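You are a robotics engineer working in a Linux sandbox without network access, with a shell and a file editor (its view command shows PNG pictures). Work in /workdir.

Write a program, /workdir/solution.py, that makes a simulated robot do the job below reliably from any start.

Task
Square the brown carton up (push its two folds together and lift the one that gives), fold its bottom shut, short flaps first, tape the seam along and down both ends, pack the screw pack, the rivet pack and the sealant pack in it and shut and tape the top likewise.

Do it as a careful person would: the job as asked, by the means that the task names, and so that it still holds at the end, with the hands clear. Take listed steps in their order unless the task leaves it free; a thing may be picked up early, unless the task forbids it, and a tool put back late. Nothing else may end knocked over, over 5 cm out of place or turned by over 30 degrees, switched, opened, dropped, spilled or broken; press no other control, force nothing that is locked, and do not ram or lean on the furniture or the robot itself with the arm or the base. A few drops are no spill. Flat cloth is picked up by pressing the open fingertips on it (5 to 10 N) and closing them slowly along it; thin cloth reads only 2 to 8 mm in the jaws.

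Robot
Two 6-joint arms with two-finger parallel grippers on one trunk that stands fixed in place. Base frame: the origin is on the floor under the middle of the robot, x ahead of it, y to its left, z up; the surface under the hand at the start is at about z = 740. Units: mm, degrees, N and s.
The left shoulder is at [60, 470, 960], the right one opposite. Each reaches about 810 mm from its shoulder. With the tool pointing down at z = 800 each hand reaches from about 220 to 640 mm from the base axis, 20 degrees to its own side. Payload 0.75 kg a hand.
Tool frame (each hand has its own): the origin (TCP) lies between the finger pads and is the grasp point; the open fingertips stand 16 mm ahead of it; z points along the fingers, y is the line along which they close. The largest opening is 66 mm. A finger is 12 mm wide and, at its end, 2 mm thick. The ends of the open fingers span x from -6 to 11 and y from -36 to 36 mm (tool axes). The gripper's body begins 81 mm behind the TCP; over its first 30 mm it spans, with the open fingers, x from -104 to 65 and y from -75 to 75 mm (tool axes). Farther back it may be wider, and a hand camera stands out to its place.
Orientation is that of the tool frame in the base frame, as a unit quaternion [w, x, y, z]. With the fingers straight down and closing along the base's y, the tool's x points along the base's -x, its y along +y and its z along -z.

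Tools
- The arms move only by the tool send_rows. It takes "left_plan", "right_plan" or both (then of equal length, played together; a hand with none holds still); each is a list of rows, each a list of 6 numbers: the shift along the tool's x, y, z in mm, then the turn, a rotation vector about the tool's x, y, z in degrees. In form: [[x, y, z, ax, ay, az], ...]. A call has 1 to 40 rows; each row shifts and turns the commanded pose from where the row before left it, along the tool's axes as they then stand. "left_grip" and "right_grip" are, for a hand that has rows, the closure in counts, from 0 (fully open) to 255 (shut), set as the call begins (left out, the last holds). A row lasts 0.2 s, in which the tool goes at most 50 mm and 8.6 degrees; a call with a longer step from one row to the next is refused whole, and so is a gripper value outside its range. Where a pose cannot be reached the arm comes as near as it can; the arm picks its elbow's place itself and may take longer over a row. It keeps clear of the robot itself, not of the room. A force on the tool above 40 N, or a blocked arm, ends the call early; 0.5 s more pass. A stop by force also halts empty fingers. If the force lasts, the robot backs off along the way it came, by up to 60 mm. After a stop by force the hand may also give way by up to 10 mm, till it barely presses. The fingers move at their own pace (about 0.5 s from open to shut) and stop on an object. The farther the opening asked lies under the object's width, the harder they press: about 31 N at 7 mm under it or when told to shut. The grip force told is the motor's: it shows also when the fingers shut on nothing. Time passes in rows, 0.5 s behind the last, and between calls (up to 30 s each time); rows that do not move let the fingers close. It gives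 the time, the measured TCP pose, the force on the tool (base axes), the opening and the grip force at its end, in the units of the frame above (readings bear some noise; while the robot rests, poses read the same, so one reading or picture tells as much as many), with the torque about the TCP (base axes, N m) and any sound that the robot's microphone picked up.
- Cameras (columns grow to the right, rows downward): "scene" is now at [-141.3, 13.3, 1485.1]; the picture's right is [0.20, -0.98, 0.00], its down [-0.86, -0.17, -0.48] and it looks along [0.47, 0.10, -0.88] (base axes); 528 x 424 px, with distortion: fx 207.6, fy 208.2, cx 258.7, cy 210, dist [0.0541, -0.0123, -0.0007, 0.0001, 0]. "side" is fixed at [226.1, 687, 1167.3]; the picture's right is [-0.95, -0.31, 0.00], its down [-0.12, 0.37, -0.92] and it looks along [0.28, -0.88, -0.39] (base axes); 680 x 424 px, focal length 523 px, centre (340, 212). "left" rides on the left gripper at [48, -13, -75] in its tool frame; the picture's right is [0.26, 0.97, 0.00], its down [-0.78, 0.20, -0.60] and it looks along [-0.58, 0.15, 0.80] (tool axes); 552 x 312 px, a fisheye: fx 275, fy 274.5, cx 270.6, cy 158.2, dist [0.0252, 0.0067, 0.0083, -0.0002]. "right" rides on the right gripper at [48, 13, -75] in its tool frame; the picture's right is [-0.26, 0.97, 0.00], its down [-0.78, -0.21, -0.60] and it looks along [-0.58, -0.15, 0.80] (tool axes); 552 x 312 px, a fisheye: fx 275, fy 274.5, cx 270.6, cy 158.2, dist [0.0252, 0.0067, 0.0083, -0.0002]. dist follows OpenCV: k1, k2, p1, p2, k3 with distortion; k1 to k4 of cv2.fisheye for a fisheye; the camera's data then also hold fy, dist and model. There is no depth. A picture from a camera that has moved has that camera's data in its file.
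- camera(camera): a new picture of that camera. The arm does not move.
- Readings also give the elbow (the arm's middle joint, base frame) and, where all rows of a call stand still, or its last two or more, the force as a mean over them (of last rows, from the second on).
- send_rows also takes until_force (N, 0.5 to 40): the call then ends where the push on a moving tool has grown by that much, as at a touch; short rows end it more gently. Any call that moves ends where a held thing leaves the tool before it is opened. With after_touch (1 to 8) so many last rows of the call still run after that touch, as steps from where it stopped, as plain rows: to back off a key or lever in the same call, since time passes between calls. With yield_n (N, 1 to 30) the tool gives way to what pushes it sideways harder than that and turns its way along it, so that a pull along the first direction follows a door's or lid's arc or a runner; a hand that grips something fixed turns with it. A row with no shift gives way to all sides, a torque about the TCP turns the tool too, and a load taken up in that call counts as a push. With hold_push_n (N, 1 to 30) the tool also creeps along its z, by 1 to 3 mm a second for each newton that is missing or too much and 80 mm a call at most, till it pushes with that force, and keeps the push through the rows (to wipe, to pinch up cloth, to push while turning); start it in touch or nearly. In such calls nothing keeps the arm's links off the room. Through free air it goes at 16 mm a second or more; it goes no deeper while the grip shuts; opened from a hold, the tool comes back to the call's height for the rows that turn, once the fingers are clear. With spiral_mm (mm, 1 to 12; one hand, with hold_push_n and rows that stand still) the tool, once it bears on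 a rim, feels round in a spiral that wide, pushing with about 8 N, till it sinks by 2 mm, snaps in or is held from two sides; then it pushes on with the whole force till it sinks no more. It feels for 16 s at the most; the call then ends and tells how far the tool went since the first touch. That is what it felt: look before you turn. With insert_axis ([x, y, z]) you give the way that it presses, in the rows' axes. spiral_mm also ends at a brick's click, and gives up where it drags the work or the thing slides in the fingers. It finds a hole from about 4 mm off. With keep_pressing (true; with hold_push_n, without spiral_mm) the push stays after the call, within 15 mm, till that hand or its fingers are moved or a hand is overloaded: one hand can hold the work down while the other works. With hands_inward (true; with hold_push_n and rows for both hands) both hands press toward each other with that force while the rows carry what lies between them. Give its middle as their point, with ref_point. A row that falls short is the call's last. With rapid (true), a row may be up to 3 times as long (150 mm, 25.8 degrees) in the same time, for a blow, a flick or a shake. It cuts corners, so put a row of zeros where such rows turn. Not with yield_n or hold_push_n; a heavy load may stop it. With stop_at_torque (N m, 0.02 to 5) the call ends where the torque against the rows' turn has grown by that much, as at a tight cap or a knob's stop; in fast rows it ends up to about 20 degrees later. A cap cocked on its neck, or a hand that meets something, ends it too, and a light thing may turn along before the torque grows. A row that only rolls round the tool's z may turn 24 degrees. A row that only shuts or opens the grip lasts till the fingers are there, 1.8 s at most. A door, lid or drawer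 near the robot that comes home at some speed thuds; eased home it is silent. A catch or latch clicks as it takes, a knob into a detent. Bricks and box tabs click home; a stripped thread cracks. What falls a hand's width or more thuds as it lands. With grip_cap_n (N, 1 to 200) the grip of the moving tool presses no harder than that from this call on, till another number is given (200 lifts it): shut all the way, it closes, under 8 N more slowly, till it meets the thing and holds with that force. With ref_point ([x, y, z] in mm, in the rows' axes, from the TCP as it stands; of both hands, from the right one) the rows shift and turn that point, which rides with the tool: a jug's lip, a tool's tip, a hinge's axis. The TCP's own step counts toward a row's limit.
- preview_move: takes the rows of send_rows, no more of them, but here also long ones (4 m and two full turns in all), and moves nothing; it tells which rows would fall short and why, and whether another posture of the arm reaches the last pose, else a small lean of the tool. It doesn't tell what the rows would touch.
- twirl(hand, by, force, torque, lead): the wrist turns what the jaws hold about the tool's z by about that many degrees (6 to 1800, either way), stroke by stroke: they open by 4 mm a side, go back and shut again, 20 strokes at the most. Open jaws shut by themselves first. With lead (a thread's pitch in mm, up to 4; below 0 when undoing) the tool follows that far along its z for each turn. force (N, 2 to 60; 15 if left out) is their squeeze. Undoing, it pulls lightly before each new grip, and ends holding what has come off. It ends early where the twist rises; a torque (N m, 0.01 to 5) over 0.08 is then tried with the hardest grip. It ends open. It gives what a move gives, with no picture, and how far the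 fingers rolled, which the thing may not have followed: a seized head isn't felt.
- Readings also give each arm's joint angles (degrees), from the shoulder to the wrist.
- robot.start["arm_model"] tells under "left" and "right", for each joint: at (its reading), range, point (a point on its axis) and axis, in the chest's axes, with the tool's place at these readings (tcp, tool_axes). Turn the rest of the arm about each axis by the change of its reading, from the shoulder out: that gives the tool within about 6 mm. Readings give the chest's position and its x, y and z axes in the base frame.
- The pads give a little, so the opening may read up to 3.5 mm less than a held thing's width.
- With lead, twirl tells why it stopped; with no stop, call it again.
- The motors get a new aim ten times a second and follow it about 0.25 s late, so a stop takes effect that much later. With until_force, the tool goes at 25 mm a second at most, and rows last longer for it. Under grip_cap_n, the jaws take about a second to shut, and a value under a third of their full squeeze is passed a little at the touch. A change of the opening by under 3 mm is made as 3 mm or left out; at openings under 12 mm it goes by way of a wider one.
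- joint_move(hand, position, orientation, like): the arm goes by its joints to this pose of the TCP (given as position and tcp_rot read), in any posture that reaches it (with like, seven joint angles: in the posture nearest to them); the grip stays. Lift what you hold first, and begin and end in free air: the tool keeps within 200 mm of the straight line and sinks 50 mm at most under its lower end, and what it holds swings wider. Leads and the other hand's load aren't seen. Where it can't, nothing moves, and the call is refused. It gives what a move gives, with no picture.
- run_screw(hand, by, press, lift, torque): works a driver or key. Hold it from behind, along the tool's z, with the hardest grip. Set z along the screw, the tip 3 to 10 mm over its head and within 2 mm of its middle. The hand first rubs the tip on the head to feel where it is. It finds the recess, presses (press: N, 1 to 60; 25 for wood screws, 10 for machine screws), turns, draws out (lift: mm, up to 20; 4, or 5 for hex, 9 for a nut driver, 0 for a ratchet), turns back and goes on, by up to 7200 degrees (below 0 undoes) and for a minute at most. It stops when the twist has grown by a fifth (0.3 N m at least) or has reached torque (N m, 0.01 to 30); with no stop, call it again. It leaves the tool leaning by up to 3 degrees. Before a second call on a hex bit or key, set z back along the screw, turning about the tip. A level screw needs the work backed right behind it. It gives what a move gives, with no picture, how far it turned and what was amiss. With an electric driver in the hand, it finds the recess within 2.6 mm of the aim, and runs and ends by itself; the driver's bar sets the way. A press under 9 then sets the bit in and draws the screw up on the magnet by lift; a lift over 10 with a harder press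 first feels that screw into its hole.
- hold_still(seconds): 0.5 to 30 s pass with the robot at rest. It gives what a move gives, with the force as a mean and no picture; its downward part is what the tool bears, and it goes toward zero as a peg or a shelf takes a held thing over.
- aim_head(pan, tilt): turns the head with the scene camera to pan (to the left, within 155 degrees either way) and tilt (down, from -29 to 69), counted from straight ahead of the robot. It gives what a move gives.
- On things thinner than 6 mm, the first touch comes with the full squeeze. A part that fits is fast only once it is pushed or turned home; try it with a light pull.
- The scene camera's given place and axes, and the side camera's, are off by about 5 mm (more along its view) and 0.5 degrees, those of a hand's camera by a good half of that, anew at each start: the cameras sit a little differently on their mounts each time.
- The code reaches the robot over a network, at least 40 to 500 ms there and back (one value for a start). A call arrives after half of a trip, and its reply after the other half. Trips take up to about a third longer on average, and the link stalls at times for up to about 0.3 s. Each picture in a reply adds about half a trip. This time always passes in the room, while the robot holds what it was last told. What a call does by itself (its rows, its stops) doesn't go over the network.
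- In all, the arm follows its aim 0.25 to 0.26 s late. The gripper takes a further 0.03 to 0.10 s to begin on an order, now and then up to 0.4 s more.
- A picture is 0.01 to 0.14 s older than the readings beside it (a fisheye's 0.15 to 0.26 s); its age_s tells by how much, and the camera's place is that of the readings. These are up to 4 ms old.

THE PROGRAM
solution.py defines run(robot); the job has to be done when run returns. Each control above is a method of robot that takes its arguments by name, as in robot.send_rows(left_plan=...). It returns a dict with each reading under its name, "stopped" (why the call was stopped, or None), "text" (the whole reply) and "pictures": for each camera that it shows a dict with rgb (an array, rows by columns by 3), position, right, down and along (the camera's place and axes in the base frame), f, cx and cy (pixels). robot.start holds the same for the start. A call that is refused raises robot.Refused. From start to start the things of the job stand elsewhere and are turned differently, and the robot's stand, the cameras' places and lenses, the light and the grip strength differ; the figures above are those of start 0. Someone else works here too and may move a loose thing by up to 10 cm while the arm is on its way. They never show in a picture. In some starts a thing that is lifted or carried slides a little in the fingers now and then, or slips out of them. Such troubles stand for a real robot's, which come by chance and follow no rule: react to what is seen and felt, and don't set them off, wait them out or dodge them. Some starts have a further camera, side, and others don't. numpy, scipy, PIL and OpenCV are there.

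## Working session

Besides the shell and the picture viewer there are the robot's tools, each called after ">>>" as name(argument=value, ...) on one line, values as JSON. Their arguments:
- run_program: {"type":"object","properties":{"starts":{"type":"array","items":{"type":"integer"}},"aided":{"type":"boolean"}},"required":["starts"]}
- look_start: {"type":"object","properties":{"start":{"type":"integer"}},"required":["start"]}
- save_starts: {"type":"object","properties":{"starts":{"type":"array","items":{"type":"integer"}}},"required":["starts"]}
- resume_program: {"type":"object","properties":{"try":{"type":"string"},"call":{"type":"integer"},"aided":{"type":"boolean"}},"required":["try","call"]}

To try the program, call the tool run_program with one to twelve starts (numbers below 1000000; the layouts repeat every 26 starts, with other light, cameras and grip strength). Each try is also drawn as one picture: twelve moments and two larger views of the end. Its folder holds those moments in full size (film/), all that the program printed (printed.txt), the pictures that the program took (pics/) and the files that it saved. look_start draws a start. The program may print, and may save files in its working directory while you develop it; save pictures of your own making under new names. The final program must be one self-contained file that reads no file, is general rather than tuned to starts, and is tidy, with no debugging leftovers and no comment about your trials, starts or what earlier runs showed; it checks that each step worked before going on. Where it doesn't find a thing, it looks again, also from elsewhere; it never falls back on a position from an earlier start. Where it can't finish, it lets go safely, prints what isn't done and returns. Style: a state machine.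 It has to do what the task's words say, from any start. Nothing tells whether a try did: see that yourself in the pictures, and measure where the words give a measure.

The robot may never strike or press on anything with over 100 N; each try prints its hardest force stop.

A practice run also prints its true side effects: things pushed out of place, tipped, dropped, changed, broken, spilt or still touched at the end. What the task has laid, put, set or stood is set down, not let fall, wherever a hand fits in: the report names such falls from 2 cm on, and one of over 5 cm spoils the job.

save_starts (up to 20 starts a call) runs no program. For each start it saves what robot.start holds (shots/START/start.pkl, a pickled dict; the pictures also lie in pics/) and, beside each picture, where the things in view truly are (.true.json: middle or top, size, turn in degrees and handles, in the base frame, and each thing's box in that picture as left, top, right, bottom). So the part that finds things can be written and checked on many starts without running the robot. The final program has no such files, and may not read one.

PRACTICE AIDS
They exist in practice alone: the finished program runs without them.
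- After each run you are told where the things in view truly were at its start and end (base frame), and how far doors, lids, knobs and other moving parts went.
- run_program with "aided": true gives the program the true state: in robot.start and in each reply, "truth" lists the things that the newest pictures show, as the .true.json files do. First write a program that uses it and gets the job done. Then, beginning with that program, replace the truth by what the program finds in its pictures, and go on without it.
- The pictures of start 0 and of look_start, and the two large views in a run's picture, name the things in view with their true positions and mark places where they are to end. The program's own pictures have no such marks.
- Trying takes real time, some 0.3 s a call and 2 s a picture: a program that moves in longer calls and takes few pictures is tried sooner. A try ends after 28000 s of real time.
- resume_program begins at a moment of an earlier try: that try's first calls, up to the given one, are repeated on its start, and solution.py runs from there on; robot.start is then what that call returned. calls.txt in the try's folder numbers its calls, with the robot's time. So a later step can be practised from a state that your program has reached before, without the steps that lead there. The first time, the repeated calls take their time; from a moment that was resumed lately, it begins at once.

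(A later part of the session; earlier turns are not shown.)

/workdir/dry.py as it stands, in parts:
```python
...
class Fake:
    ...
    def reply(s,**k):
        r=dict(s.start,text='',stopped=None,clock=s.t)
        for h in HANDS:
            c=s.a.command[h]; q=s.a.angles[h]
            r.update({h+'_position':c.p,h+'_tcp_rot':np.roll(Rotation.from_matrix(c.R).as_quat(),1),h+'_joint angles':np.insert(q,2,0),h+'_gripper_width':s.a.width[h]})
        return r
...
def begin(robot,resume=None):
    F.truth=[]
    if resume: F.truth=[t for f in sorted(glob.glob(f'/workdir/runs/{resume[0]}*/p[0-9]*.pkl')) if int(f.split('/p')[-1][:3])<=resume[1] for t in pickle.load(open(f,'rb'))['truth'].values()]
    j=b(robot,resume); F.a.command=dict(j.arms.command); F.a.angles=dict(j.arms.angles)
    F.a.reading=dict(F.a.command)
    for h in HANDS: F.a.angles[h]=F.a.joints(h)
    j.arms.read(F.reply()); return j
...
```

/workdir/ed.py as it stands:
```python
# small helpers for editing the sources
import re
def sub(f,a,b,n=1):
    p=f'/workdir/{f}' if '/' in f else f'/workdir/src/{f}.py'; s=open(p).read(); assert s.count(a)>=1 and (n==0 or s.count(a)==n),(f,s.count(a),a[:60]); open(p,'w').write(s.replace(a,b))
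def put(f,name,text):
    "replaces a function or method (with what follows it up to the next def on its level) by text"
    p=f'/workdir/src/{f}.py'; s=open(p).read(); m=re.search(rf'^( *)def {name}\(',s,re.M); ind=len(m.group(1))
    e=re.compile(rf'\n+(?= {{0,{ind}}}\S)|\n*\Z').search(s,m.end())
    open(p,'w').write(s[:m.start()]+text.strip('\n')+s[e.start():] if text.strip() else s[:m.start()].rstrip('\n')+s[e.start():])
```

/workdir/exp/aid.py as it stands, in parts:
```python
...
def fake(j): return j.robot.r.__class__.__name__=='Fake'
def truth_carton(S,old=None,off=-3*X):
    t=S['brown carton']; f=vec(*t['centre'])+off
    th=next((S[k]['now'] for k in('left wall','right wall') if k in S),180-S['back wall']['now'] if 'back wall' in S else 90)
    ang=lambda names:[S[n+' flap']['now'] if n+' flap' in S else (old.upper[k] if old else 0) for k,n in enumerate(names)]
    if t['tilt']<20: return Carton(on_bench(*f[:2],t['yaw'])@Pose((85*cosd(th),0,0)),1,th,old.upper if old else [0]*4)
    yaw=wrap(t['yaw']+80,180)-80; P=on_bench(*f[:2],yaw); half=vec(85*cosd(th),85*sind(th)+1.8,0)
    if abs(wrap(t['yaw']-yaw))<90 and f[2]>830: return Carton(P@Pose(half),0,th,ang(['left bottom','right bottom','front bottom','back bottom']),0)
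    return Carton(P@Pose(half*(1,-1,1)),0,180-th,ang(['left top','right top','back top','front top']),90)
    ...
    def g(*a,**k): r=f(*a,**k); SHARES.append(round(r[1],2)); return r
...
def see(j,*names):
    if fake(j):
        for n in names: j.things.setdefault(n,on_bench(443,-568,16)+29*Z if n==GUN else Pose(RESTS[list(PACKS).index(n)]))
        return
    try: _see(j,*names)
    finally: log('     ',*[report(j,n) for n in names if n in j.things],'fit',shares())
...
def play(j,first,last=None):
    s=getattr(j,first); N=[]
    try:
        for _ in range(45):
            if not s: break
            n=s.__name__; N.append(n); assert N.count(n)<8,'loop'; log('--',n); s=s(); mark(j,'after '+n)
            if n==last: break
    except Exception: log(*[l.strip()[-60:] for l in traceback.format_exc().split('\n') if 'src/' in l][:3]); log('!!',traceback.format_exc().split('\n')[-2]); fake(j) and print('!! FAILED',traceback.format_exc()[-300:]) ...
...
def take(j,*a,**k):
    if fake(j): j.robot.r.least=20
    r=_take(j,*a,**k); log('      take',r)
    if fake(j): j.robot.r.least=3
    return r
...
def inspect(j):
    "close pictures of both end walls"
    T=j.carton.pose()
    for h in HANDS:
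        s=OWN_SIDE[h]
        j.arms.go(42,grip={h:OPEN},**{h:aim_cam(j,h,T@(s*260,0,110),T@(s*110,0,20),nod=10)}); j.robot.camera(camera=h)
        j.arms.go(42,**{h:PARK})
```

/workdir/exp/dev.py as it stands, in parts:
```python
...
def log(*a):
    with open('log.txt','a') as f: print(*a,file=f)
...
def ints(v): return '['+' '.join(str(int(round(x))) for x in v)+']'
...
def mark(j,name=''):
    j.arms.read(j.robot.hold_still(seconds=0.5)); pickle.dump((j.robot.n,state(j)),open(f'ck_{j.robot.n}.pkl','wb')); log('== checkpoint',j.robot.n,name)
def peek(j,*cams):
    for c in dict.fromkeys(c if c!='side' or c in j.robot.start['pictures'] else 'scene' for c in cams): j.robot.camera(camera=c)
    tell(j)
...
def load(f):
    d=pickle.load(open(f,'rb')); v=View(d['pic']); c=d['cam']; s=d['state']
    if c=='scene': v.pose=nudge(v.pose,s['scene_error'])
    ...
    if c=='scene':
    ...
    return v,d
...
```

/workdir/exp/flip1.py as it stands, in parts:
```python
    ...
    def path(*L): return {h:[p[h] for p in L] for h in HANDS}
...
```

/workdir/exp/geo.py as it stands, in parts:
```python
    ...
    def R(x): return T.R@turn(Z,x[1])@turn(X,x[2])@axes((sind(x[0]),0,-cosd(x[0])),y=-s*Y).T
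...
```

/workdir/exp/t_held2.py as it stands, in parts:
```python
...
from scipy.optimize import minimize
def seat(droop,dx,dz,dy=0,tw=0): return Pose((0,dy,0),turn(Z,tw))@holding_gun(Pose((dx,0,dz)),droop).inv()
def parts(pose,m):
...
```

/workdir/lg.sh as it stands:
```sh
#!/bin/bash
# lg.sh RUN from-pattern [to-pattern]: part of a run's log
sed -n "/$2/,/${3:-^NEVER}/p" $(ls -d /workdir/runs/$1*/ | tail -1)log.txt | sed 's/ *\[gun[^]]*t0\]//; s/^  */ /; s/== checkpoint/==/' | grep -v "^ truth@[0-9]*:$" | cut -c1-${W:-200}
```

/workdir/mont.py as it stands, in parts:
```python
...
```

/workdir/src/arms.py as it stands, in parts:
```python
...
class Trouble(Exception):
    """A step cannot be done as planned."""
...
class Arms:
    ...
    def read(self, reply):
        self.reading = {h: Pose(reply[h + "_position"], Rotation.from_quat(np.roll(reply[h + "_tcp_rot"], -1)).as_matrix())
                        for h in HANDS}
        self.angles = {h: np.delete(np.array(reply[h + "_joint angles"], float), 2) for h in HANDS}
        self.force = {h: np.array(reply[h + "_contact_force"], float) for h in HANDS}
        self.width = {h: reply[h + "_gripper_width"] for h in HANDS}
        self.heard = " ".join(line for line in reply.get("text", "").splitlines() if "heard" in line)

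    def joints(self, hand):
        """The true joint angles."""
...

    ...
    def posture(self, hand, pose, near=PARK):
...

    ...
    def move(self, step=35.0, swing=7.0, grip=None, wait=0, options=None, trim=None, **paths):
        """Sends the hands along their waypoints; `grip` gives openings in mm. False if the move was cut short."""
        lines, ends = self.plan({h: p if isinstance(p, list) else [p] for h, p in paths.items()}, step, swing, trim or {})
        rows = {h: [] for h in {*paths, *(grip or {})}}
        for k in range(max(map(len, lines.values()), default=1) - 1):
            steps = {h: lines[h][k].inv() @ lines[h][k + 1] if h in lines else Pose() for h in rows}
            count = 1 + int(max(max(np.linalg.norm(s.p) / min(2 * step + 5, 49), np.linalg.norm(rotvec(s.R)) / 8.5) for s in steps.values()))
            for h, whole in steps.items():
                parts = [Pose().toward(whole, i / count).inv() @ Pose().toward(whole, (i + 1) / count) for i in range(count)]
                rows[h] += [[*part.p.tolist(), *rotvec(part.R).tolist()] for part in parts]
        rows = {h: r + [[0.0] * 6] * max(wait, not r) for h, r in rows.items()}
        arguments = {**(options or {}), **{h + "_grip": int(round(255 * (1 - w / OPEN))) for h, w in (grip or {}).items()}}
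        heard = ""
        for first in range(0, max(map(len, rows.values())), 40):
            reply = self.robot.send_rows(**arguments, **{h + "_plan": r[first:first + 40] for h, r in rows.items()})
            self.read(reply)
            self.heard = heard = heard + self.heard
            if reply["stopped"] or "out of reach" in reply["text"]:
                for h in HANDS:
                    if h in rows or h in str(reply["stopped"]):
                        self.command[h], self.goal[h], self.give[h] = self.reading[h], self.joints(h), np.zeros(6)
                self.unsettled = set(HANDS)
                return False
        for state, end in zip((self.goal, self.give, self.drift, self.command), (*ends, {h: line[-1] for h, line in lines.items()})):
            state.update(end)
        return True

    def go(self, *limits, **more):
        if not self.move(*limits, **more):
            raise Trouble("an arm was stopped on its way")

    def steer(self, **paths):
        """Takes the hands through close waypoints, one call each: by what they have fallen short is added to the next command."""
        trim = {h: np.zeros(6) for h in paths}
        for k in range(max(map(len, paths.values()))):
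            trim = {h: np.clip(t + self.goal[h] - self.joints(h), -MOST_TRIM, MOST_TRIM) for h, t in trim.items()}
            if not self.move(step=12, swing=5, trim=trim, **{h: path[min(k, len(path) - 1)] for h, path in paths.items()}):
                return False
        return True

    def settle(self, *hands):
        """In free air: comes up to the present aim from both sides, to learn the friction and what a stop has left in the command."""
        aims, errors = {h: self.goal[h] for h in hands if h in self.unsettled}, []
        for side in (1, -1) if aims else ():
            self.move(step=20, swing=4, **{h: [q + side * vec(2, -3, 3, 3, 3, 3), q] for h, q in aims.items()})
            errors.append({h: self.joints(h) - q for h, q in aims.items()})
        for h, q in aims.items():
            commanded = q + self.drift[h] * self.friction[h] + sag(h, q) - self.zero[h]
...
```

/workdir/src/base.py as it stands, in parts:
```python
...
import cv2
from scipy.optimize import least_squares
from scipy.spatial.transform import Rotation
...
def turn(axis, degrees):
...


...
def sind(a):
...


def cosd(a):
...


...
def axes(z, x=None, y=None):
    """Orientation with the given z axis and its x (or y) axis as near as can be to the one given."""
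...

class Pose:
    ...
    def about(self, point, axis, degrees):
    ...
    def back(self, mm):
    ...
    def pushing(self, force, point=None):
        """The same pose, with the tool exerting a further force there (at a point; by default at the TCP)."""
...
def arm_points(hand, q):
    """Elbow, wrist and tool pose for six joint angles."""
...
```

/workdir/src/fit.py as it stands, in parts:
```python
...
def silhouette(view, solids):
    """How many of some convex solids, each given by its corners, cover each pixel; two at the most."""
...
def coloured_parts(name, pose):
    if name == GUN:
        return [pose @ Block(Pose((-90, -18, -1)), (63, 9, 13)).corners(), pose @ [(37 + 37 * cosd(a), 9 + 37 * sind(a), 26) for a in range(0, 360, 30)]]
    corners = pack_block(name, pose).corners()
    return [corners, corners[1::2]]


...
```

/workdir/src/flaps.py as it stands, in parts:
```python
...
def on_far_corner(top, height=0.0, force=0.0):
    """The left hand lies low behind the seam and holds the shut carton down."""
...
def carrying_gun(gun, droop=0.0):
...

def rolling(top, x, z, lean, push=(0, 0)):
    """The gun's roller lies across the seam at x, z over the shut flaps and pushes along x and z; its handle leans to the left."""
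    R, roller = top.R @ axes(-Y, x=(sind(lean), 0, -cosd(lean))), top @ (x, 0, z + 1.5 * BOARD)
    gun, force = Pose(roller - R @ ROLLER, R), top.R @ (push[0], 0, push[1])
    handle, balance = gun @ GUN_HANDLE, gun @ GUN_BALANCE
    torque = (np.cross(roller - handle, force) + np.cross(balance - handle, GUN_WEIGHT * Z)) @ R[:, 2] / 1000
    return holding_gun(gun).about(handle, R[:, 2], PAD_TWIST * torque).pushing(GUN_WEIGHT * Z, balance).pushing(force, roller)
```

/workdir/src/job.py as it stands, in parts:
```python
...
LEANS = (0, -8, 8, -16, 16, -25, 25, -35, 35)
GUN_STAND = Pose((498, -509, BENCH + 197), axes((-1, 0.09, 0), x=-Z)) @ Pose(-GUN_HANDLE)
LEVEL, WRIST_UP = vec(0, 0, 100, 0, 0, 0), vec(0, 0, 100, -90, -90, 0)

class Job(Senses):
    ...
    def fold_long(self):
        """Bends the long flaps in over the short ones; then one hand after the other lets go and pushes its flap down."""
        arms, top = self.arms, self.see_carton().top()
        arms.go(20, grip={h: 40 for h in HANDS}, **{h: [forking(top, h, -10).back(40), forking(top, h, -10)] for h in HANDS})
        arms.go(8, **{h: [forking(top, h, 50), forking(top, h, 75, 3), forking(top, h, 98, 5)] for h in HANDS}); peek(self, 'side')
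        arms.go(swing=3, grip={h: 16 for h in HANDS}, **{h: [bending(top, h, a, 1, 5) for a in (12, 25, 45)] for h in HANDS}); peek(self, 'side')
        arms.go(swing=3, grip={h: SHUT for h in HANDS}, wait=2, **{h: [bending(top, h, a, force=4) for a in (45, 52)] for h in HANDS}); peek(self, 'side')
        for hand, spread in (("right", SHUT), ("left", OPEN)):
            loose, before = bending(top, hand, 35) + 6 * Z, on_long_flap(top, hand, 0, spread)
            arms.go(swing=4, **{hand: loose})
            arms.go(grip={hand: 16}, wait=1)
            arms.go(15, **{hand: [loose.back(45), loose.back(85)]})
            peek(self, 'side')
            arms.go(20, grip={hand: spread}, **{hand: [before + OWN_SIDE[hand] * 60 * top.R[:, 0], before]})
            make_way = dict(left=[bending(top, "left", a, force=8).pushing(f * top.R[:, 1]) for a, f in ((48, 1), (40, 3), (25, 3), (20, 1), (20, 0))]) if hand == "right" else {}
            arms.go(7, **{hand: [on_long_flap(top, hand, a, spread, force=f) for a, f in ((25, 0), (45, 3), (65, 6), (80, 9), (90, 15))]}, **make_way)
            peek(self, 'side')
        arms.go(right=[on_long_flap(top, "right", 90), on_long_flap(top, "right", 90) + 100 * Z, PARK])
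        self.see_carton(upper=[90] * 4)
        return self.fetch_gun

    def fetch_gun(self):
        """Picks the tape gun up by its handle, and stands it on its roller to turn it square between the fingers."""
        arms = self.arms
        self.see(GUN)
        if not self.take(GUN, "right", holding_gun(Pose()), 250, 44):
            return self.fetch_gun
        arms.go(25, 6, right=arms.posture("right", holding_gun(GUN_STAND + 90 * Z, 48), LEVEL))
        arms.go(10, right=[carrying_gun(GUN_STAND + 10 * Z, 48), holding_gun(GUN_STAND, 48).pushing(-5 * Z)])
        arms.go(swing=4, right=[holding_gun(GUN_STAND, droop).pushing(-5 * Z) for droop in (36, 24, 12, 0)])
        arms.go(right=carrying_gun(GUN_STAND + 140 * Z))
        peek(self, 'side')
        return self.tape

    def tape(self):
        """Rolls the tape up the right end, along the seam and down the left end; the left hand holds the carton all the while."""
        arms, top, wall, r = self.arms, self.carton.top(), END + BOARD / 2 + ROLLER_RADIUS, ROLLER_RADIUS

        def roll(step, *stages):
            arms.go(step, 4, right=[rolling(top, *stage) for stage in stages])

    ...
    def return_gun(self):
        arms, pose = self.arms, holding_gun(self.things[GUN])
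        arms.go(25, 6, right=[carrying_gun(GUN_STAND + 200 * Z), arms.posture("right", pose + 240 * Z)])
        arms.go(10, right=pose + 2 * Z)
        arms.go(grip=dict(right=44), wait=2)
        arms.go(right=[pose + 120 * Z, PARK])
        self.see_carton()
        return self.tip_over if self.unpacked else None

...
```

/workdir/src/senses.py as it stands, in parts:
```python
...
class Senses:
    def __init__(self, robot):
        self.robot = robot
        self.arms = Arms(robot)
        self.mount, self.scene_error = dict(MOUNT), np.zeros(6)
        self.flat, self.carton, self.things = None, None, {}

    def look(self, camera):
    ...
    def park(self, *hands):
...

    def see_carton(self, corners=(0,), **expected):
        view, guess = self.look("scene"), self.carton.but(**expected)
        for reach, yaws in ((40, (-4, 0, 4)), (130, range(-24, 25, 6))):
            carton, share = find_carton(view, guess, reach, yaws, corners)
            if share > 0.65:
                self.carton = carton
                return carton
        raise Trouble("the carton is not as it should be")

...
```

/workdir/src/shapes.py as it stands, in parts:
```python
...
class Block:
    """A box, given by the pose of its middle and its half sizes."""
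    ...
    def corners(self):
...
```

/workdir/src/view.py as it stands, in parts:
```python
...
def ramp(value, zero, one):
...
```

```bash
cd /workdir && python3 - <<'E'
from ed import *
sub('base','import least_squares','import least_squares, minimize')
sub('fit','''        return [pose @ Block(Pose((-90, -18, -1)), (63, 9, 13)).corners(), pose @ [(37 + 37 * cosd(a), 9 + 37 * sind(a), 26) for a in range(0, 360, 30)]]
''','''        handle = np.concatenate([CORNERS * half for half in ((64, 11.5, 11.4), (64, 7.5, 15.4))]) + (-86.7, -18, 0)
        return [pose @ handle, pose @ [(36.5 + 37 * cosd(a), 9.7 + 37 * sind(a), 24.5) for a in range(0, 360, 15)]]
''')
sub('senses','''    def see_carton(self''','''    def see_seat(self):
        """How the gun sits in the right hand: its droop, and how far it has slid along and across its handle."""
        view, tool = self.look("right"), self.arms.at("right")
        red = ramp(view.red - view.yellow, 0.08, 0.25) * ramp(view.light, 0.15, 0.25)

        def covered(seat):
            gun = tool @ Pose(seat[3] * Y, turn(Z, seat[4])) @ holding_gun(Pose(), *seat[:3]).inv()
            return red[silhouette(view, coloured_parts(GUN, gun)) > 0]

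        def misfit(seat):
            return (0.45 - covered(seat)).sum() + 60 * ((seat[1:] / (8, 5, 3, 3)) ** 2).sum()

        seat = min((vec(droop, along, 0, 0, 0) for droop in range(-40, 66, 4) for along in range(0, 41, 8)), key=misfit)
        seat = minimize(misfit, seat, method="Nelder-Mead", options=dict(initial_simplex=seat + 4 * np.eye(6, 5), xatol=0.1, fatol=3)).x
        log("      seat", seat, covered(seat).mean())
        if covered(seat).mean() < 0.6:
            raise Trouble("the tape gun is not in the hand")
        self.seat = seat[:3]
        return self.seat

    def see_carton(self''')
sub('senses','self.flat, self.carton, self.things = None, None, {}','self.flat, self.carton, self.seat, self.things = None, None, None, {}')
put('flaps','holding_gun','''
def holding_gun(gun, droop=0.0, along=0.0, across=0.0):
    return gun @ Pose(GUN_HANDLE - (along, 0, across), axes((sind(droop), 0, -cosd(droop)), x=X)).back(9)
''')
put('flaps','carrying_gun','''
def propping_gun(angle, droop=0.0, height=0.0, load=GUN_WEIGHT):
    """The gun points down toward the right shoulder at an angle, with its nose at a height over the bench."""
    handle = SHOULDER["right"] * (1, 1, 0) + turn(Z, -5) @ (440, 0, BENCH + 197 * sind(angle) + 25 * cosd(angle) + height)
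    gun = Pose(handle, turn(Z, 175) @ turn(Y, angle)) @ Pose(-GUN_HANDLE)
    return holding_gun(gun, droop).pushing(load * Z)
''')
sub('flaps','def rolling(top, x,','def rolling(top, seat, x,')
sub('flaps','return holding_gun(gun).about(handle','return holding_gun(gun, *seat).about(handle')
sub('job','''GUN_STAND = Pose((498, -509, BENCH + 197), axes((-1, 0.09, 0), x=-Z)) @ Pose(-GUN_HANDLE)
''','')
put('job','fetch_gun','''
    def fetch_gun(self):
        """Picks the tape gun up by its handle. As it may droop, its nose is propped on the bench while the hand turns square to it."""
        arms = self.arms
        self.see(GUN)
        if not self.take(GUN, "right", holding_gun(Pose()), 250, 44):
            return self.fetch_gun
        prop = lambda *stages: [arms.posture("right", propping_gun(*stage), LEVEL) for stage in stages]
        self.see_seat()
        arms.go(25, 6, right=prop((45, 40, 70)))
        arms.go(10, 4, right=prop((45, 40), (45, 25), (45, 10), (48, 0), (60, 0)))
        self.see_seat(); peek(self, 'side')
        arms.go(25, 6, right=prop((75, 0, 30), (90, 0, 140)))
        self.see_seat(); peek(self, 'side')
        return self.tape
''')
sub('job','right=[rolling(top, *stage)','right=[rolling(top, self.seat, *stage)')
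sub('job','''        arms.go(25, 6, right=[carrying_gun(GUN_STAND + 200 * Z), arms''','''        arms.go(25, 6, right=[propping_gun(90, 0, 200), arms''')
put('arms','go','''
    def go(self, *limits, **more):
        """A move that has to get to its end. A wrist that has caught at its straight pose is brought round by its joints."""
        done = self.move(*limits, **more)
        ends = {h: more[h][-1] if isinstance(more[h], list) else more[h] for h in HANDS if h in more}
        astray = {h: q for h, q in ends.items() if not isinstance(q, Pose) and np.abs(self.joints(h) - q).max() > (25 if done else 0)}
        if self.stopped or not (done or astray):
            raise Trouble("an arm was stopped on its way")
        for h, q in astray.items():
            pose = arm_points(h, q - self.zero[h])[2]
            self.read(self.robot.joint_move(hand=h, position=pose.p.tolist(), like=np.insert(q - self.zero[h], 2, 0).tolist(),
                                            orientation=np.roll(Rotation.from_matrix(pose.R).as_quat(), 1).tolist()))
            self.resume(h)
            self.settle(h)

    def resume(self, hand):
        """Takes up from where the hand has been left."""
        self.command[hand], self.goal[hand], self.give[hand] = self.reading[hand], self.joints(hand), np.zeros(6)
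        self.unsettled.add(hand)
''')
sub('arms','''                        self.command[h], self.goal[h], self.give[h] = self.reading[h], self.joints(h), np.zeros(6)
''','''                        self.resume(h)
''')
sub('arms','''            if reply["stopped"] or "out of''','''            if self.stopped or "out of''')
sub('arms','h in str(reply["stopped"])','h in str(self.stopped)')
sub('arms','''        self.heard = " ".join(''','''        self.stopped = reply.get("stopped")
        self.heard = " ".join(''')
s=open('exp/aid.py').read()+'''
_seat=Job.see_seat
def see_seat(j):
    if fake(j): j.seat=np.zeros(3); return j.seat
    r=_seat(j); t=j.robot.seen.get('red tape gun')
    if t: ax=j.arms.at('right').R.T@(vec(*t['centre'])-t['handles'][0]); log(f"      true droop {np.degrees(np.arctan2(ax[2],ax[0])):.0f}")
    return r
Job.see_seat=see_seat
'''
open('exp/aid.py','w').write(s)
E
cat > solution.py <<'E'
import sys; sys.path.insert(0,'/workdir/exp')
from aid import *
def run(robot):
    j=begin(robot,('062',174)); arms=j.arms; arms.unsettled={'right'}; arms.friction={h:FRICTION for h in HANDS}; j.park('right')
    play(j,'fetch_gun','return_gun')
E
timeout 200 ./dry.py -v | sed -n '9,22p;$p'
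```

```text
t17 r [ 410 -598 778] [-20 24 116 1 39 144] |J5|>39
t20 r [ 409 -598 1030] [-20 2 94 1 83 144] |J5|>42
t26 r [ 501 -507 977] [-5 13 89 1 72 0] |J5|>72
t32 r [ 491 -511 932] [ -5 1 139 1 -22 0] |J5|>0
t34 r [ 489 -511 1085] [ -5 -12 140 1 -40 0] |J5|>28
t37 r [ 452 -462 1011] [ -8 -3 152 -20 -63 47] |J5|>37
t40 r [ 444 -419 1011] [ 3 -4 154 -11 -62 54] |J5|>62
t43 r [ 446 -419 1066] [ 3 -16 150 -13 -49 61] |J5|>49
t50 r [ 423 -303 1126] [ 39 -22 139 51 -39 -46] |J5|>28
t55 r [ 403 -204 1122] [ 58 -10 127 68 -53 -63] |J5|>40
t58 l [ 463 -41 1001] [ 35 52 46 76 73 -97] |J5|>46
t61 l [460 -36 928] [ 35 56 50 75 71 -100] |J5|>71
t64 r [ 369 -30 1131] [ 75 16 94 82 -66 -87] |J5|>54
t68 r [ 361 13 1130] [ 77 23 83 84 -68 -96] |J5|>66
dry ok, time 112
```

>>> resume_program(try="062_start75", call=174, aided=true)

```text
start 75: the program ran to its end; ended at 473 s after 52 calls; force stops 0; side effects: parcel screws is still touched; parcel rivets is still touched; parcel sealant is still touched; picture: runs/075_start75/film.png
truly, at the start (base frame, mm): brown carton middle [426.0, -145.0, 742.0], turned -90.0 degrees; screw pack middle [327.0, 110.0, 760.0], turned -103.0 degrees; brown carton inside top [382.0, -145.0, 828.0], turned -90.0 degrees; rivet pack middle [467.0, 156.0, 758.0], turned -95.0 degrees; sealant pack middle [556.0, 111.0, 757.0], turned -10.0 degrees; brown carton left wall middle [426.0, -110.0, 749.0], turned to 2.0 degrees (shut 90.0, open 0.0); brown carton left bottom flap middle [336.0, -110.0, 749.0], turned to 0.0 degrees (shut 90.0, open 0.0); brown carton front bottom flap middle [333.0, -145.0, 742.0], turned to 0.0 degrees (shut 90.0, open 0.0); brown carton back wall middle [427.0, -315.0, 752.0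], turned to 178.0 degrees (shut 90.0, open 0.0); brown carton back bottom flap middle [334.0, -315.0, 752.0], turned to 0.0 degrees (shut 90.0, open 0.0); brown carton left top flap middle [516.0, -109.0, 749.0], turned to 0.0 degrees (shut 90.0, open 0.0); brown carton front top flap middle [520.0, -144.0, 742.0], turned to 0.0 degrees (shut 90.0, open 0.0); brown carton right bottom flap middle [338.0, -350.0, 745.0], turned to -0.0 degrees (shut 90.0, open 0.0); brown carton right wall middle [428.0, -350.0, 745.0], turned to 2.0 degrees (shut 90.0, open 0.0); brown carton back top flap middle [521.0, -314.0, 752.0], turned to 0.0 degrees (shut 90.0, open 0.0); brown carton right top flap middle [517.0, -349.0, 745.0], turned to -0.0 degrees (shut 90.0, open 0.0)
truly, at the end (base frame, mm): brown carton middle [320.0, -179.0, 876.0], turned -79.0 degrees; screw pack middle [85.0, -1.0, 853.0], turned -90.0 degrees; brown carton inside top [405.0, -163.0, 921.0], turned -79.0 degrees; rivet pack middle [81.0, 104.0, 851.0], turned -90.0 degrees; sealant pack middle [85.0, -106.0, 850.0], turned 90.0 degrees; brown carton right bottom flap middle [420.0, -241.0, 923.0], turned to 90.0 degrees (shut 90.0, open 0.0); brown carton right wall middle [428.0, -283.0, 876.0], turned to 89.8 degrees (shut 90.0, open 0.0); brown carton front bottom flap middle [362.0, -171.0, 927.0], turned to 90.2 degrees (shut 90.0, open 0.0); brown carton back bottom flap middle [448.0, -156.0, 927.0], turned to 90.3 degrees (shut 90.0, open 0.0); red tape gun middle [457.0, -568.0, 769.0], turned 16.0 degrees; brown carton right top flap middle [427.0, -283.0, 787.0], turned to 0.5 degrees (shut 90.0, open 0.0)
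truly, parts that move: brown carton left wall turns from 90 (shut) to 0 (open) degrees: 2 at the start, 2 to 89.8 on the way, 89.8 at the end; brown carton left bottom flap turns from 90 (shut) to 0 (open) degrees: 0 at the start, 0 to 90 on the way, 90 at the end; brown carton front bottom flap turns from 90 (shut) to 0 (open) degrees: 0 at the start, 0 to 90.3 on the way, 90.2 at the end; brown carton back wall turns from 90 (shut) to 0 (open) degrees: 178 at the start, 90.2 to 178 on the way, 90.2 at the end; brown carton back bottom flap turns from 90 (shut) to 0 (open) degrees: 0 at the start, 0 to 90.3 on the way, 90.3 at the end; brown carton left top flap turns from 90 (shut) to 0 (open) degrees: 0 at the start, -0.4 to 0 on the way, -0.4 at the end; brown carton front top flap turns from 90 (shut) to 0 (open) degrees: 0 at the start, 0 to 2.2 on the way, 1.7 at the end; brown carton right bottom flap turns from 90 (shut) to 0 (open) degrees: -0 at the start, -0 to 90 on the way, 90 at the end
```

```bash
cd /workdir && ./lg.sh 075 "take True"
```

```text
 take True
 seat [48.4 -2.3  1.5  0.4  0. ] 0.9636906
 true droop 45
#192 t378 R[498 -507 974] e[0 1 -2] a0 F[-6 1 -6] w22
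#193 t383 R[487 -506 920] e[-3 2 -8] a1 F[6 -1 -6] w22
 seat [-4.6  1.2 -1.5  1.   1.4] 0.9530273
 true droop -3
 truth@196: Kbf=90 [carton 319 -179 876 y-79 t90] fbf=90 lbf=90 lw=90 [gun 474 -521 878 y175 t56] rbf=90 rw=90
#197 t388 R[490 -506 1069] e[0 1 -8] a1 F[1 0 -8] w22
 seat [-3.8  1.1 -2.2  1.2  1.4] 0.91973966
 true droop -3
 truth@200: Kbf=90 [carton 319 -179 876 y-79 t90] fbf=90 lbf=90 lw=90 [gun 500 -523 1026 y171 t86] rbf=90 rw=90
== 201 after fetch_gun
-- tape
#202 t394 R[451 -460 1005] e[1 -1 2] a0 F[1 -1 0] w22
#203 t397 R[444 -429 1002] e[1 0 -1] a0 F[6 -5 -10] w25
#204 t399 R[445 -427 1052] e[1 2 3] a1 F[3 -4 -10] w26 heard: rip
 truth@205: Kbf=90 [carton 319 -179 876 y-79 t90] fbf=90 lbf=90 lw=90 [gun 458 -413 1004 y99 t91] rbf=90 rw=90
#206 t407 R[419 -297 1133] e[1 3 7] a1 F[-2 -2 5] w22 heard: rip
#207 t412 R[398 -195 1133] e[-1 6 4] a1 F[0 2 6] w23 heard: rip, rip, rip
 truth@208: Kbf=90 [carton 319 -179 876 y-79 t90] fbf=90 lbf=90 lw=90 [gun 416 -212 1084 y-66 t91] rbf=90 rw=90
#209 t415 L[448 -46 990] e[2 0 18] a2 F[-2 2 2] w30
#210 t418 L[446 -44 943] e[0 2 -1] a0 F[-4 3 10] w30
#211 t421 R[366 -25 1131] e[1 0 4] a1 F[-1 -5 2] w22 heard: rip, rip
#212 t425 R[358 18 1119] e[2 0 -1] a1 F[-2 -7 -5] w22
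#213 t429 R[347 69 1082] e[0 3 6] a0 F[-2 1 -3] w25
#214 t432 R[349 82 1028] e[5 -1 6] a0 F[-2 -4 -3] w26
 truth@215: Kbf=90 [carton 320 -179 876 y-79 t90] fbf=90 lbf=90 lw=90 [gun 373 35 1005 y-80 t89] rbf=90 rw=90
#216 t433 R[341 98 1029] e[-1 2 7] a1 F[-1 -10 -3] w26
#217 t441 L[368 474 1181] e[-6 4 7] a2 F[0 0 -2] w30 heard: snap
#218 t443 R[344 95 1072] e[2 1 7] a1 F[-1 -9 -4] w25
#219 t448 R[423 -314 1197] e[2 0 3] a0 F[4 3 -2] w22
== 220 after tape
-- return_gun
#221 t458 R[408 -597 1014] e[1 1 -2] a0 F[-5 2 -7] w22
#222 t463 R[408 -600 780] e[1 -1 2] a1 F[0 0 6] w22
#223 t465 R[408 -599 780] e[1 -1 2] a1 F[-2 1 0] w44
#224 t472 R[376 -471 1175] e[2 -1 0] a0 F[1 -1 -3] w44
 truth@225: Kbf=90 [carton 320 -179 876 y-79 t90] fbf=90 rbf=90 rw=90
 carton [404 -164] y-79 c90 moved [2 2 0] fit 0.88 err [2 1 0 0]
== 226 after return_gun
```

```bash
cd /workdir && cat > solution.py <<'E'
import sys; sys.path.insert(0,'/workdir/exp')
from aid import *
def run(robot):
    j=begin(robot,('075',226)); inspect(j)
E
```

```text
(no output)
```

>>> resume_program(try="075_start75", call=226, aided=true)

```text
start 75: the program ran to its end; ended at 488 s after 6 calls; force stops 0; side effects: parcel screws is still touched; parcel rivets is still touched; parcel sealant is still touched; picture: runs/076_start75/film.png
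truly, at the start (base frame, mm): brown carton middle [426.0, -145.0, 742.0], turned -90.0 degrees; screw pack middle [327.0, 110.0, 760.0], turned -103.0 degrees; brown carton inside top [382.0, -145.0, 828.0], turned -90.0 degrees; rivet pack middle [467.0, 156.0, 758.0], turned -95.0 degrees; sealant pack middle [556.0, 111.0, 757.0], turned -10.0 degrees; brown carton left wall middle [426.0, -110.0, 749.0], turned to 2.0 degrees (shut 90.0, open 0.0); brown carton left bottom flap middle [336.0, -110.0, 749.0], turned to 0.0 degrees (shut 90.0, open 0.0); brown carton front bottom flap middle [333.0, -145.0, 742.0], turned to 0.0 degrees (shut 90.0, open 0.0); brown carton back wall middle [427.0, -315.0, 752.0], turned to 178.0 degrees (shut 90.0, open 0.0); brown carton back bottom flap middle [334.0, -315.0, 752.0], turned to 0.0 degrees (shut 90.0, open 0.0); brown carton left top flap middle [516.0, -109.0, 749.0], turned to 0.0 degrees (shut 90.0, open 0.0); brown carton front top flap middle [520.0, -144.0, 742.0], turned to 0.0 degrees (shut 90.0, open 0.0); brown carton right bottom flap middle [338.0, -350.0, 745.0], turned to -0.0 degrees (shut 90.0, open 0.0); brown carton right wall middle [428.0, -350.0, 745.0], turned to 2.0 degrees (shut 90.0, open 0.0); brown carton back top flap middle [521.0, -314.0, 752.0], turned to 0.0 degrees (shut 90.0, open 0.0); brown carton right top flap middle [517.0, -349.0, 745.0], turned to -0.0 degrees (shut 90.0, open 0.0)
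truly, at the end (base frame, mm): brown carton middle [320.0, -179.0, 876.0], turned -79.0 degrees; screw pack middle [85.0, -1.0, 853.0], turned -90.0 degrees; brown carton inside top [405.0, -163.0, 921.0], turned -79.0 degrees; rivet pack middle [81.0, 104.0, 851.0], turned -90.0 degrees; sealant pack middle [85.0, -106.0, 850.0], turned 90.0 degrees; brown carton right bottom flap middle [420.0, -241.0, 923.0], turned to 90.0 degrees (shut 90.0, open 0.0); brown carton right wall middle [428.0, -283.0, 876.0], turned to 89.8 degrees (shut 90.0, open 0.0); brown carton front bottom flap middle [362.0, -171.0, 927.0], turned to 90.2 degrees (shut 90.0, open 0.0); brown carton back bottom flap middle [448.0, -156.0, 927.0], turned to 90.3 degrees (shut 90.0, open 0.0); red tape gun middle [457.0, -568.0, 769.0], turned 16.0 degrees; brown carton right top flap middle [427.0, -283.0, 787.0], turned to 0.5 degrees (shut 90.0, open 0.0)
truly, parts that move: brown carton left wall turns from 90 (shut) to 0 (open) degrees: 2 at the start, 2 to 89.8 on the way, 89.8 at the end; brown carton left bottom flap turns from 90 (shut) to 0 (open) degrees: 0 at the start, 0 to 90 on the way, 90 at the end; brown carton front bottom flap turns from 90 (shut) to 0 (open) degrees: 0 at the start, 0 to 90.3 on the way, 90.2 at the end; brown carton back wall turns from 90 (shut) to 0 (open) degrees: 178 at the start, 90.2 to 178 on the way, 90.2 at the end; brown carton back bottom flap turns from 90 (shut) to 0 (open) degrees: 0 at the start, 0 to 90.3 on the way, 90.3 at the end; brown carton left top flap turns from 90 (shut) to 0 (open) degrees: 0 at the start, -0.4 to 0 on the way, -0.4 at the end; brown carton front top flap turns from 90 (shut) to 0 (open) degrees: 0 at the start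, 0 to 2.2 on the way, 1.7 at the end; brown carton right bottom flap turns from 90 (shut) to 0 (open) degrees: -0 at the start, -0 to 90 on the way, 90 at the end
```

```bash
cd /workdir && ./mont.py v/a.png 2 1.2 runs/076*/p*_left.png runs/076*/p*_right.png @0,0,552,312 runs/075*/p215_side.png runs/075*/p225_scene.png
```

```text
[ WARN:0@0.027] global loadsave.cpp:275 findDecoder imread_('runs/075*/p215_side.png'): can't open/read file: check file path/integrity
Traceback (most recent call last):
  File "/workdir/./mont.py", line 10, in <module>
    if crop: im=im[crop[1]:crop[3],crop[0]:crop[2]]
                ~~^^^^^^^^^^^^^^^^^^^^^^^^^^^^^^^^^
TypeError: 'NoneType' object is not subscriptable
```

View /workdir/v/a.png

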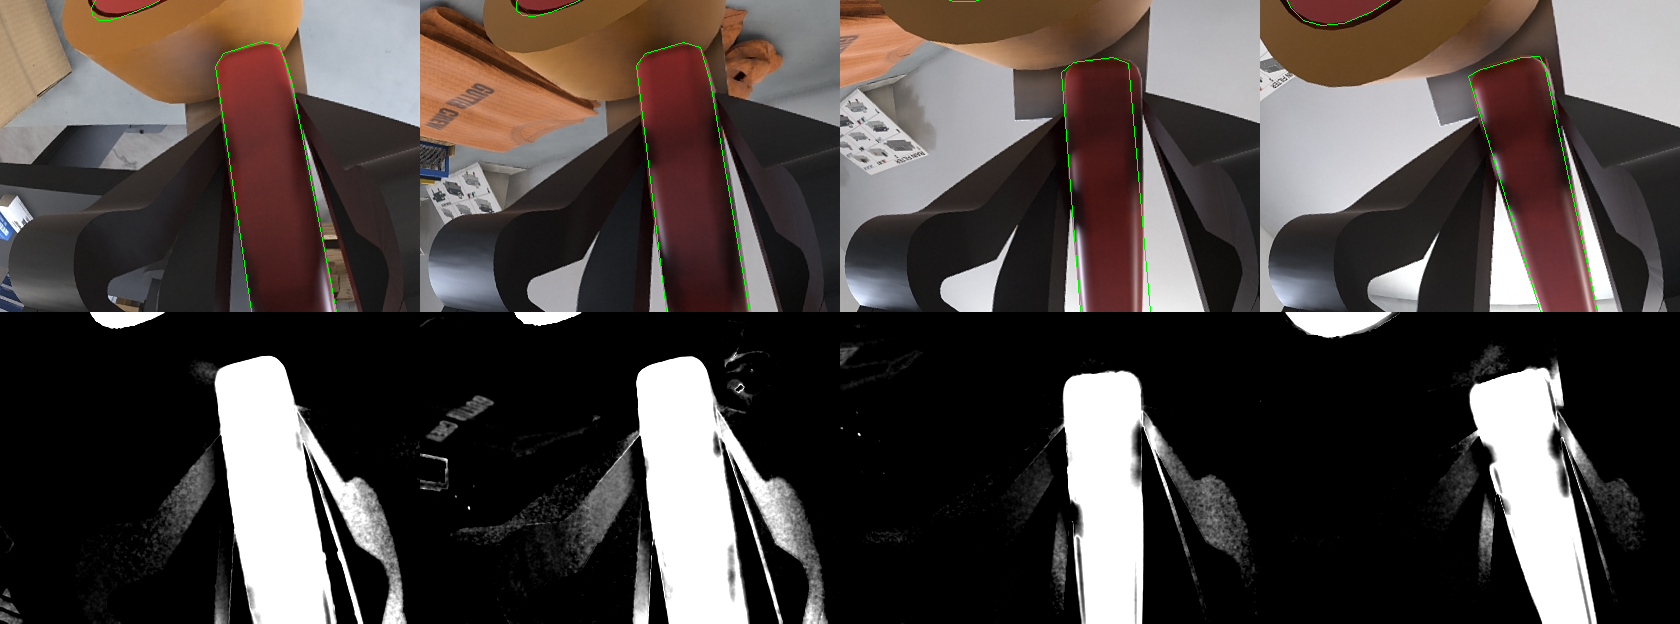

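```bash
cd /workdir && rm v/a.png; sed -i '2i import os; os.path.exists("/workdir/v/a.png") and os.remove("/workdir/v/a.png")' mont.py; ./mont.py v/a.png 2 1.0 runs/076*/p*_left.png runs/076*/p*_right.png $(ls runs/065*/p*_left.png | tail -1) $(ls runs/065*/p*_right.png | tail -1)
```

```text
(624, 1104, 3)
```

View /workdir/v/a.png

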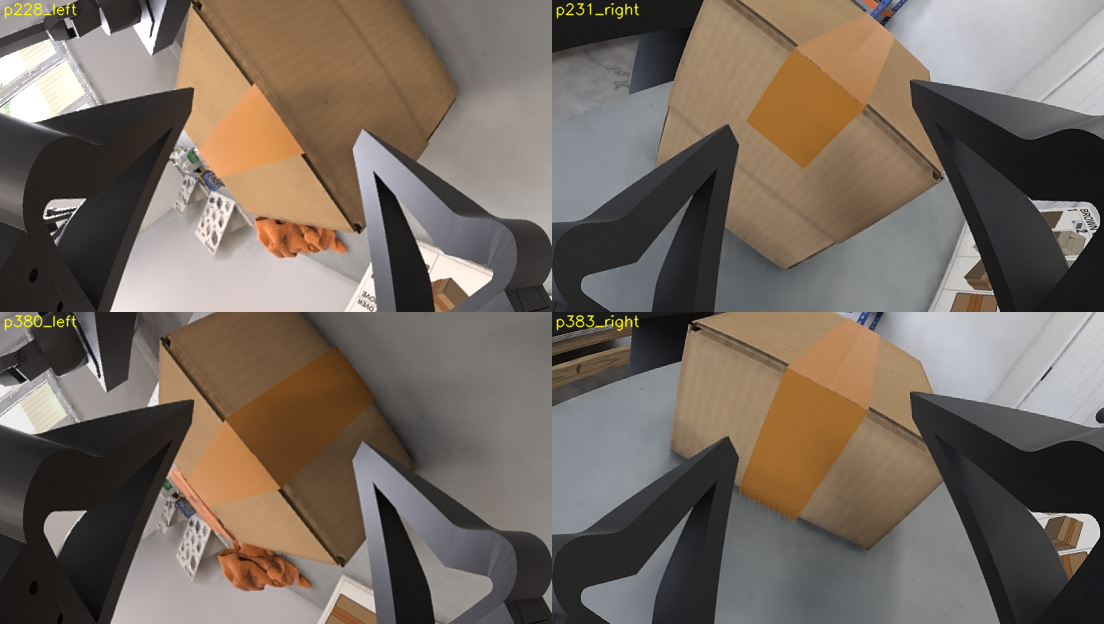

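```bash
cd /workdir && cat > roller.py <<'E'
#!/usr/bin/env python3
# true roller place in the carton's top frame for each picture of a run
import sys; sys.path.insert(0,'/workdir/exp')
from aid import *
for r in sys.argv[1:]:
  C=None
  for f in sorted(glob.glob(f'/workdir/runs/{r}*/p[0-9]*.pkl')):
    d=pickle.load(open(f,'rb')); S=d['truth']; t=S.get('red tape gun')
    if 'brown carton' in S: C=truth_carton(S,off=0*X)
    if not t or t['centre'][2]<800 or not C or abs(t['tilt']-90)>20: continue
    top=C.top()+1.5*BOARD*Z; c,h=top.inv()@t['centre'],top.inv()@t['handles'][0]
    lean=np.degrees(np.arctan2((c-h)[0],(h-c)[2])-np.arctan2(17.5,94)); R=axes(-Y,x=(sind(lean),0,-cosd(lean)))
    T=top.inv()@d['at']['right']; tl=np.degrees(np.arctan2(T.R[0,0],-T.R[2,0])); p=c+R@ROLLER; g=T@holding_gun(Pose()).inv()
    print(f.split('/')[-2][:3],f.split('/')[-1][:4],'roller',ints(p),'wall gap %.0f top gap %.0f lean %.0f tool %.0f'%(abs(p[0])-END-BOARD/2-ROLLER_RADIUS,p[2]-ROLLER_RADIUS,lean,tl),'grip off',ints(c+R@GUN_HANDLE-g@GUN_HANDLE),'w%.0f'%d['w']['right'],'carton off',ints((top.inv()@d['state']['carton'].top()).p[:2]))
E
chmod +x roller.py; ./roller.py 064 075
```

```text
064 p188 roller [315 26 -32] wall gap 179 top gap -44 lean -1 tool -0 grip off [-2 2 1] w22 carton off [-1 -3]
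064 p191 roller [163 2 -52] wall gap 27 top gap -64 lean -36 tool -36 grip off [0 6 1] w22 carton off [-1 -4]
064 p193 roller [135 2 -59] wall gap -1 top gap -71 lean -34 tool -46 grip off [-1 5 0] w25 carton off [-1 -4]
064 p195 roller [134 0 -14] wall gap -2 top gap -26 lean -33 tool -50 grip off [-3 6 -1] w27 carton off [-1 -4]
064 p197 roller [108 -1 13] wall gap -28 top gap 0 lean 1 tool 3 grip off [0 6 -6] w22 carton off [-1 -4]
064 p199 roller [12 -2 12] wall gap -124 top gap -1 lean 4 tool 8 grip off [0 5 -5] w23 carton off [-1 -3]
064 p203 roller [-101 -2 11] wall gap -35 top gap -1 lean 22 tool 22 grip off [2 3 -4] w22 carton off [-1 -6]
064 p205 roller [-137 -6 -6] wall gap 1 top gap -19 lean 26 tool 27 grip off [1 3 -4] w22 carton off [-1 -6]
064 p207 roller [-135 -6 -24] wall gap -1 top gap -36 lean 42 tool 56 grip off [5 3 -5] w26 carton off [-1 -6]
064 p209 roller [-136 -1 -71] wall gap 0 top gap -84 lean 46 tool 62 grip off [6 3 -5] w26 carton off [-1 -6]
064 p211 roller [-180 -1 -87] wall gap 44 top gap -99 lean 36 tool 53 grip off [4 4 -6] w26 carton off [-1 -6]
064 p214 roller [-242 -2 -66] wall gap 106 top gap -78 lean 16 tool 29 grip off [2 5 -9] w25 carton off [-1 -6]
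064 p216 roller [117 -6 71] wall gap -19 top gap 58 lean 0 tool 1 grip off [-1 4 -12] w22 carton off [-1 -6]
064 p343 roller [331 2 50] wall gap 195 top gap 38 lean -2 tool -1 grip off [-1 1 0] w22 carton off [0 -3]
064 p346 roller [163 5 -51] wall gap 27 top gap -64 lean -37 tool -36 grip off [0 6 1] w22 carton off [0 -3]
064 p348 roller [136 6 -56] wall gap -0 top gap -69 lean -36 tool -46 grip off [-2 6 1] w24 carton off [0 -3]
064 p350 roller [135 7 -10] wall gap -1 top gap -23 lean -34 tool -50 grip off [-2 6 -1] w26 carton off [0 -3]
064 p352 roller [113 7 12] wall gap -23 top gap -0 lean 2 tool 3 grip off [0 7 -6] w22 carton off [0 -3]
064 p354 roller [14 5 12] wall gap -122 top gap -0 lean 3 tool 8 grip off [0 5 -5] w22 carton off [0 -3]
064 p358 roller [-97 5 11] wall gap -39 top gap -1 lean 22 tool 22 grip off [2 5 -4] w22 carton off [0 -4]
064 p360 roller [-133 -1 1] wall gap -3 top gap -11 lean 26 tool 27 grip off [2 4 -5] w22 carton off [0 -4]
064 p362 roller [-136 1 -27] wall gap 0 top gap -39 lean 40 tool 56 grip off [5 5 -6] w26 carton off [0 -4]
064 p364 roller [-137 3 -74] wall gap 1 top gap -86 lean 44 tool 62 grip off [5 3 -5] w27 carton off [0 -4]
064 p366 roller [-176 3 -87] wall gap 40 top gap -100 lean 35 tool 53 grip off [5 4 -6] w27 carton off [0 -4]
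064 p369 roller [-236 3 -64] wall gap 100 top gap -77 lean 16 tool 29 grip off [3 4 -9] w25 carton off [0 -4]
064 p371 roller [119 1 72] wall gap -17 top gap 60 lean -0 tool 1 grip off [-1 3 -11] w22 carton off [0 -4]
075 p199 roller [316 25 -42] wall gap 180 top gap -55 lean -2 tool -0 grip off [0 0 0] w22 carton off [-1 -3]
075 p200 roller [316 25 -42] wall gap 180 top gap -55 lean -2 tool -0 grip off [0 0 0] w22 carton off [-1 -3]
075 p205 roller [136 5 -16] wall gap 0 top gap -28 lean -33 tool -50 grip off [-3 8 -3] w26 carton off [-1 -3]
075 p208 roller [6 2 12] wall gap -130 top gap -1 lean 3 tool 7 grip off [1 8 -7] w23 carton off [-1 -3]
075 p215 roller [-135 6 -59] wall gap -1 top gap -71 lean 46 tool 60 grip off [7 7 -6] w26 carton off [-1 -4]
```

```bash
cd /workdir
cat > solution.py <<'E'
import sys; sys.path.insert(0,'/workdir/exp')
from aid import *
def run(robot):
    j=self=begin(robot,('075',201))
    arms, top, wall, r = self.arms, self.carton.top(), END + BOARD / 2 + ROLLER_RADIUS, ROLLER_RADIUS
    def roll(step, *stages): arms.go(step, 4, right=[rolling(top, j.seat, *stage) for stage in stages])
    roll(25, (wall + 60, 20, -30), (wall + 30, -58, -35))
    roll(4, (wall, -58, -35), (wall, -58, -35, (-6, 0)))
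    roll(6, (wall, -12, -35, (-6, 2)))
    roll(6, (wall, -10, -35), (wall + 4, 10, -30), (wall - 8, r + 14, -15), (105, r + 10, -5), (105, r, 0), (105, r, 0, (0, -6)))
    roll(6, (20, r, 5, (-2, -6)), (20, r, 5, (0, -9)))
    straddle = arms.aim("left")
    arms.go(grip=dict(left=30), left=[straddle, straddle + 40 * Z, arms.posture("left", on_far_corner(top, 28))])
    arms.go(6, left=[on_far_corner(top), on_far_corner(top, force=18)])
    roll(12, (-100, r, 20, (0, -5))); peek(j,'scene'); mark(j)
    roll(3, (-wall - 2, 10, 25, (0, -3))); peek(j,'scene')
    for f in (5,8,11):
        roll(6, (-wall - 4, -16, 40), (-wall, -16, 42, (2, 0)), (-wall, -16, 42, (f, 0))); peek(j,'scene')
        roll(6, (-wall, -35, 46, (f, 0))); peek(j,'scene')
        roll(6, (-wall, -50, 48, (f, 0))); peek(j,'scene')
        roll(15, (-wall, -50, 48))
E
```

```text
(no output)
```

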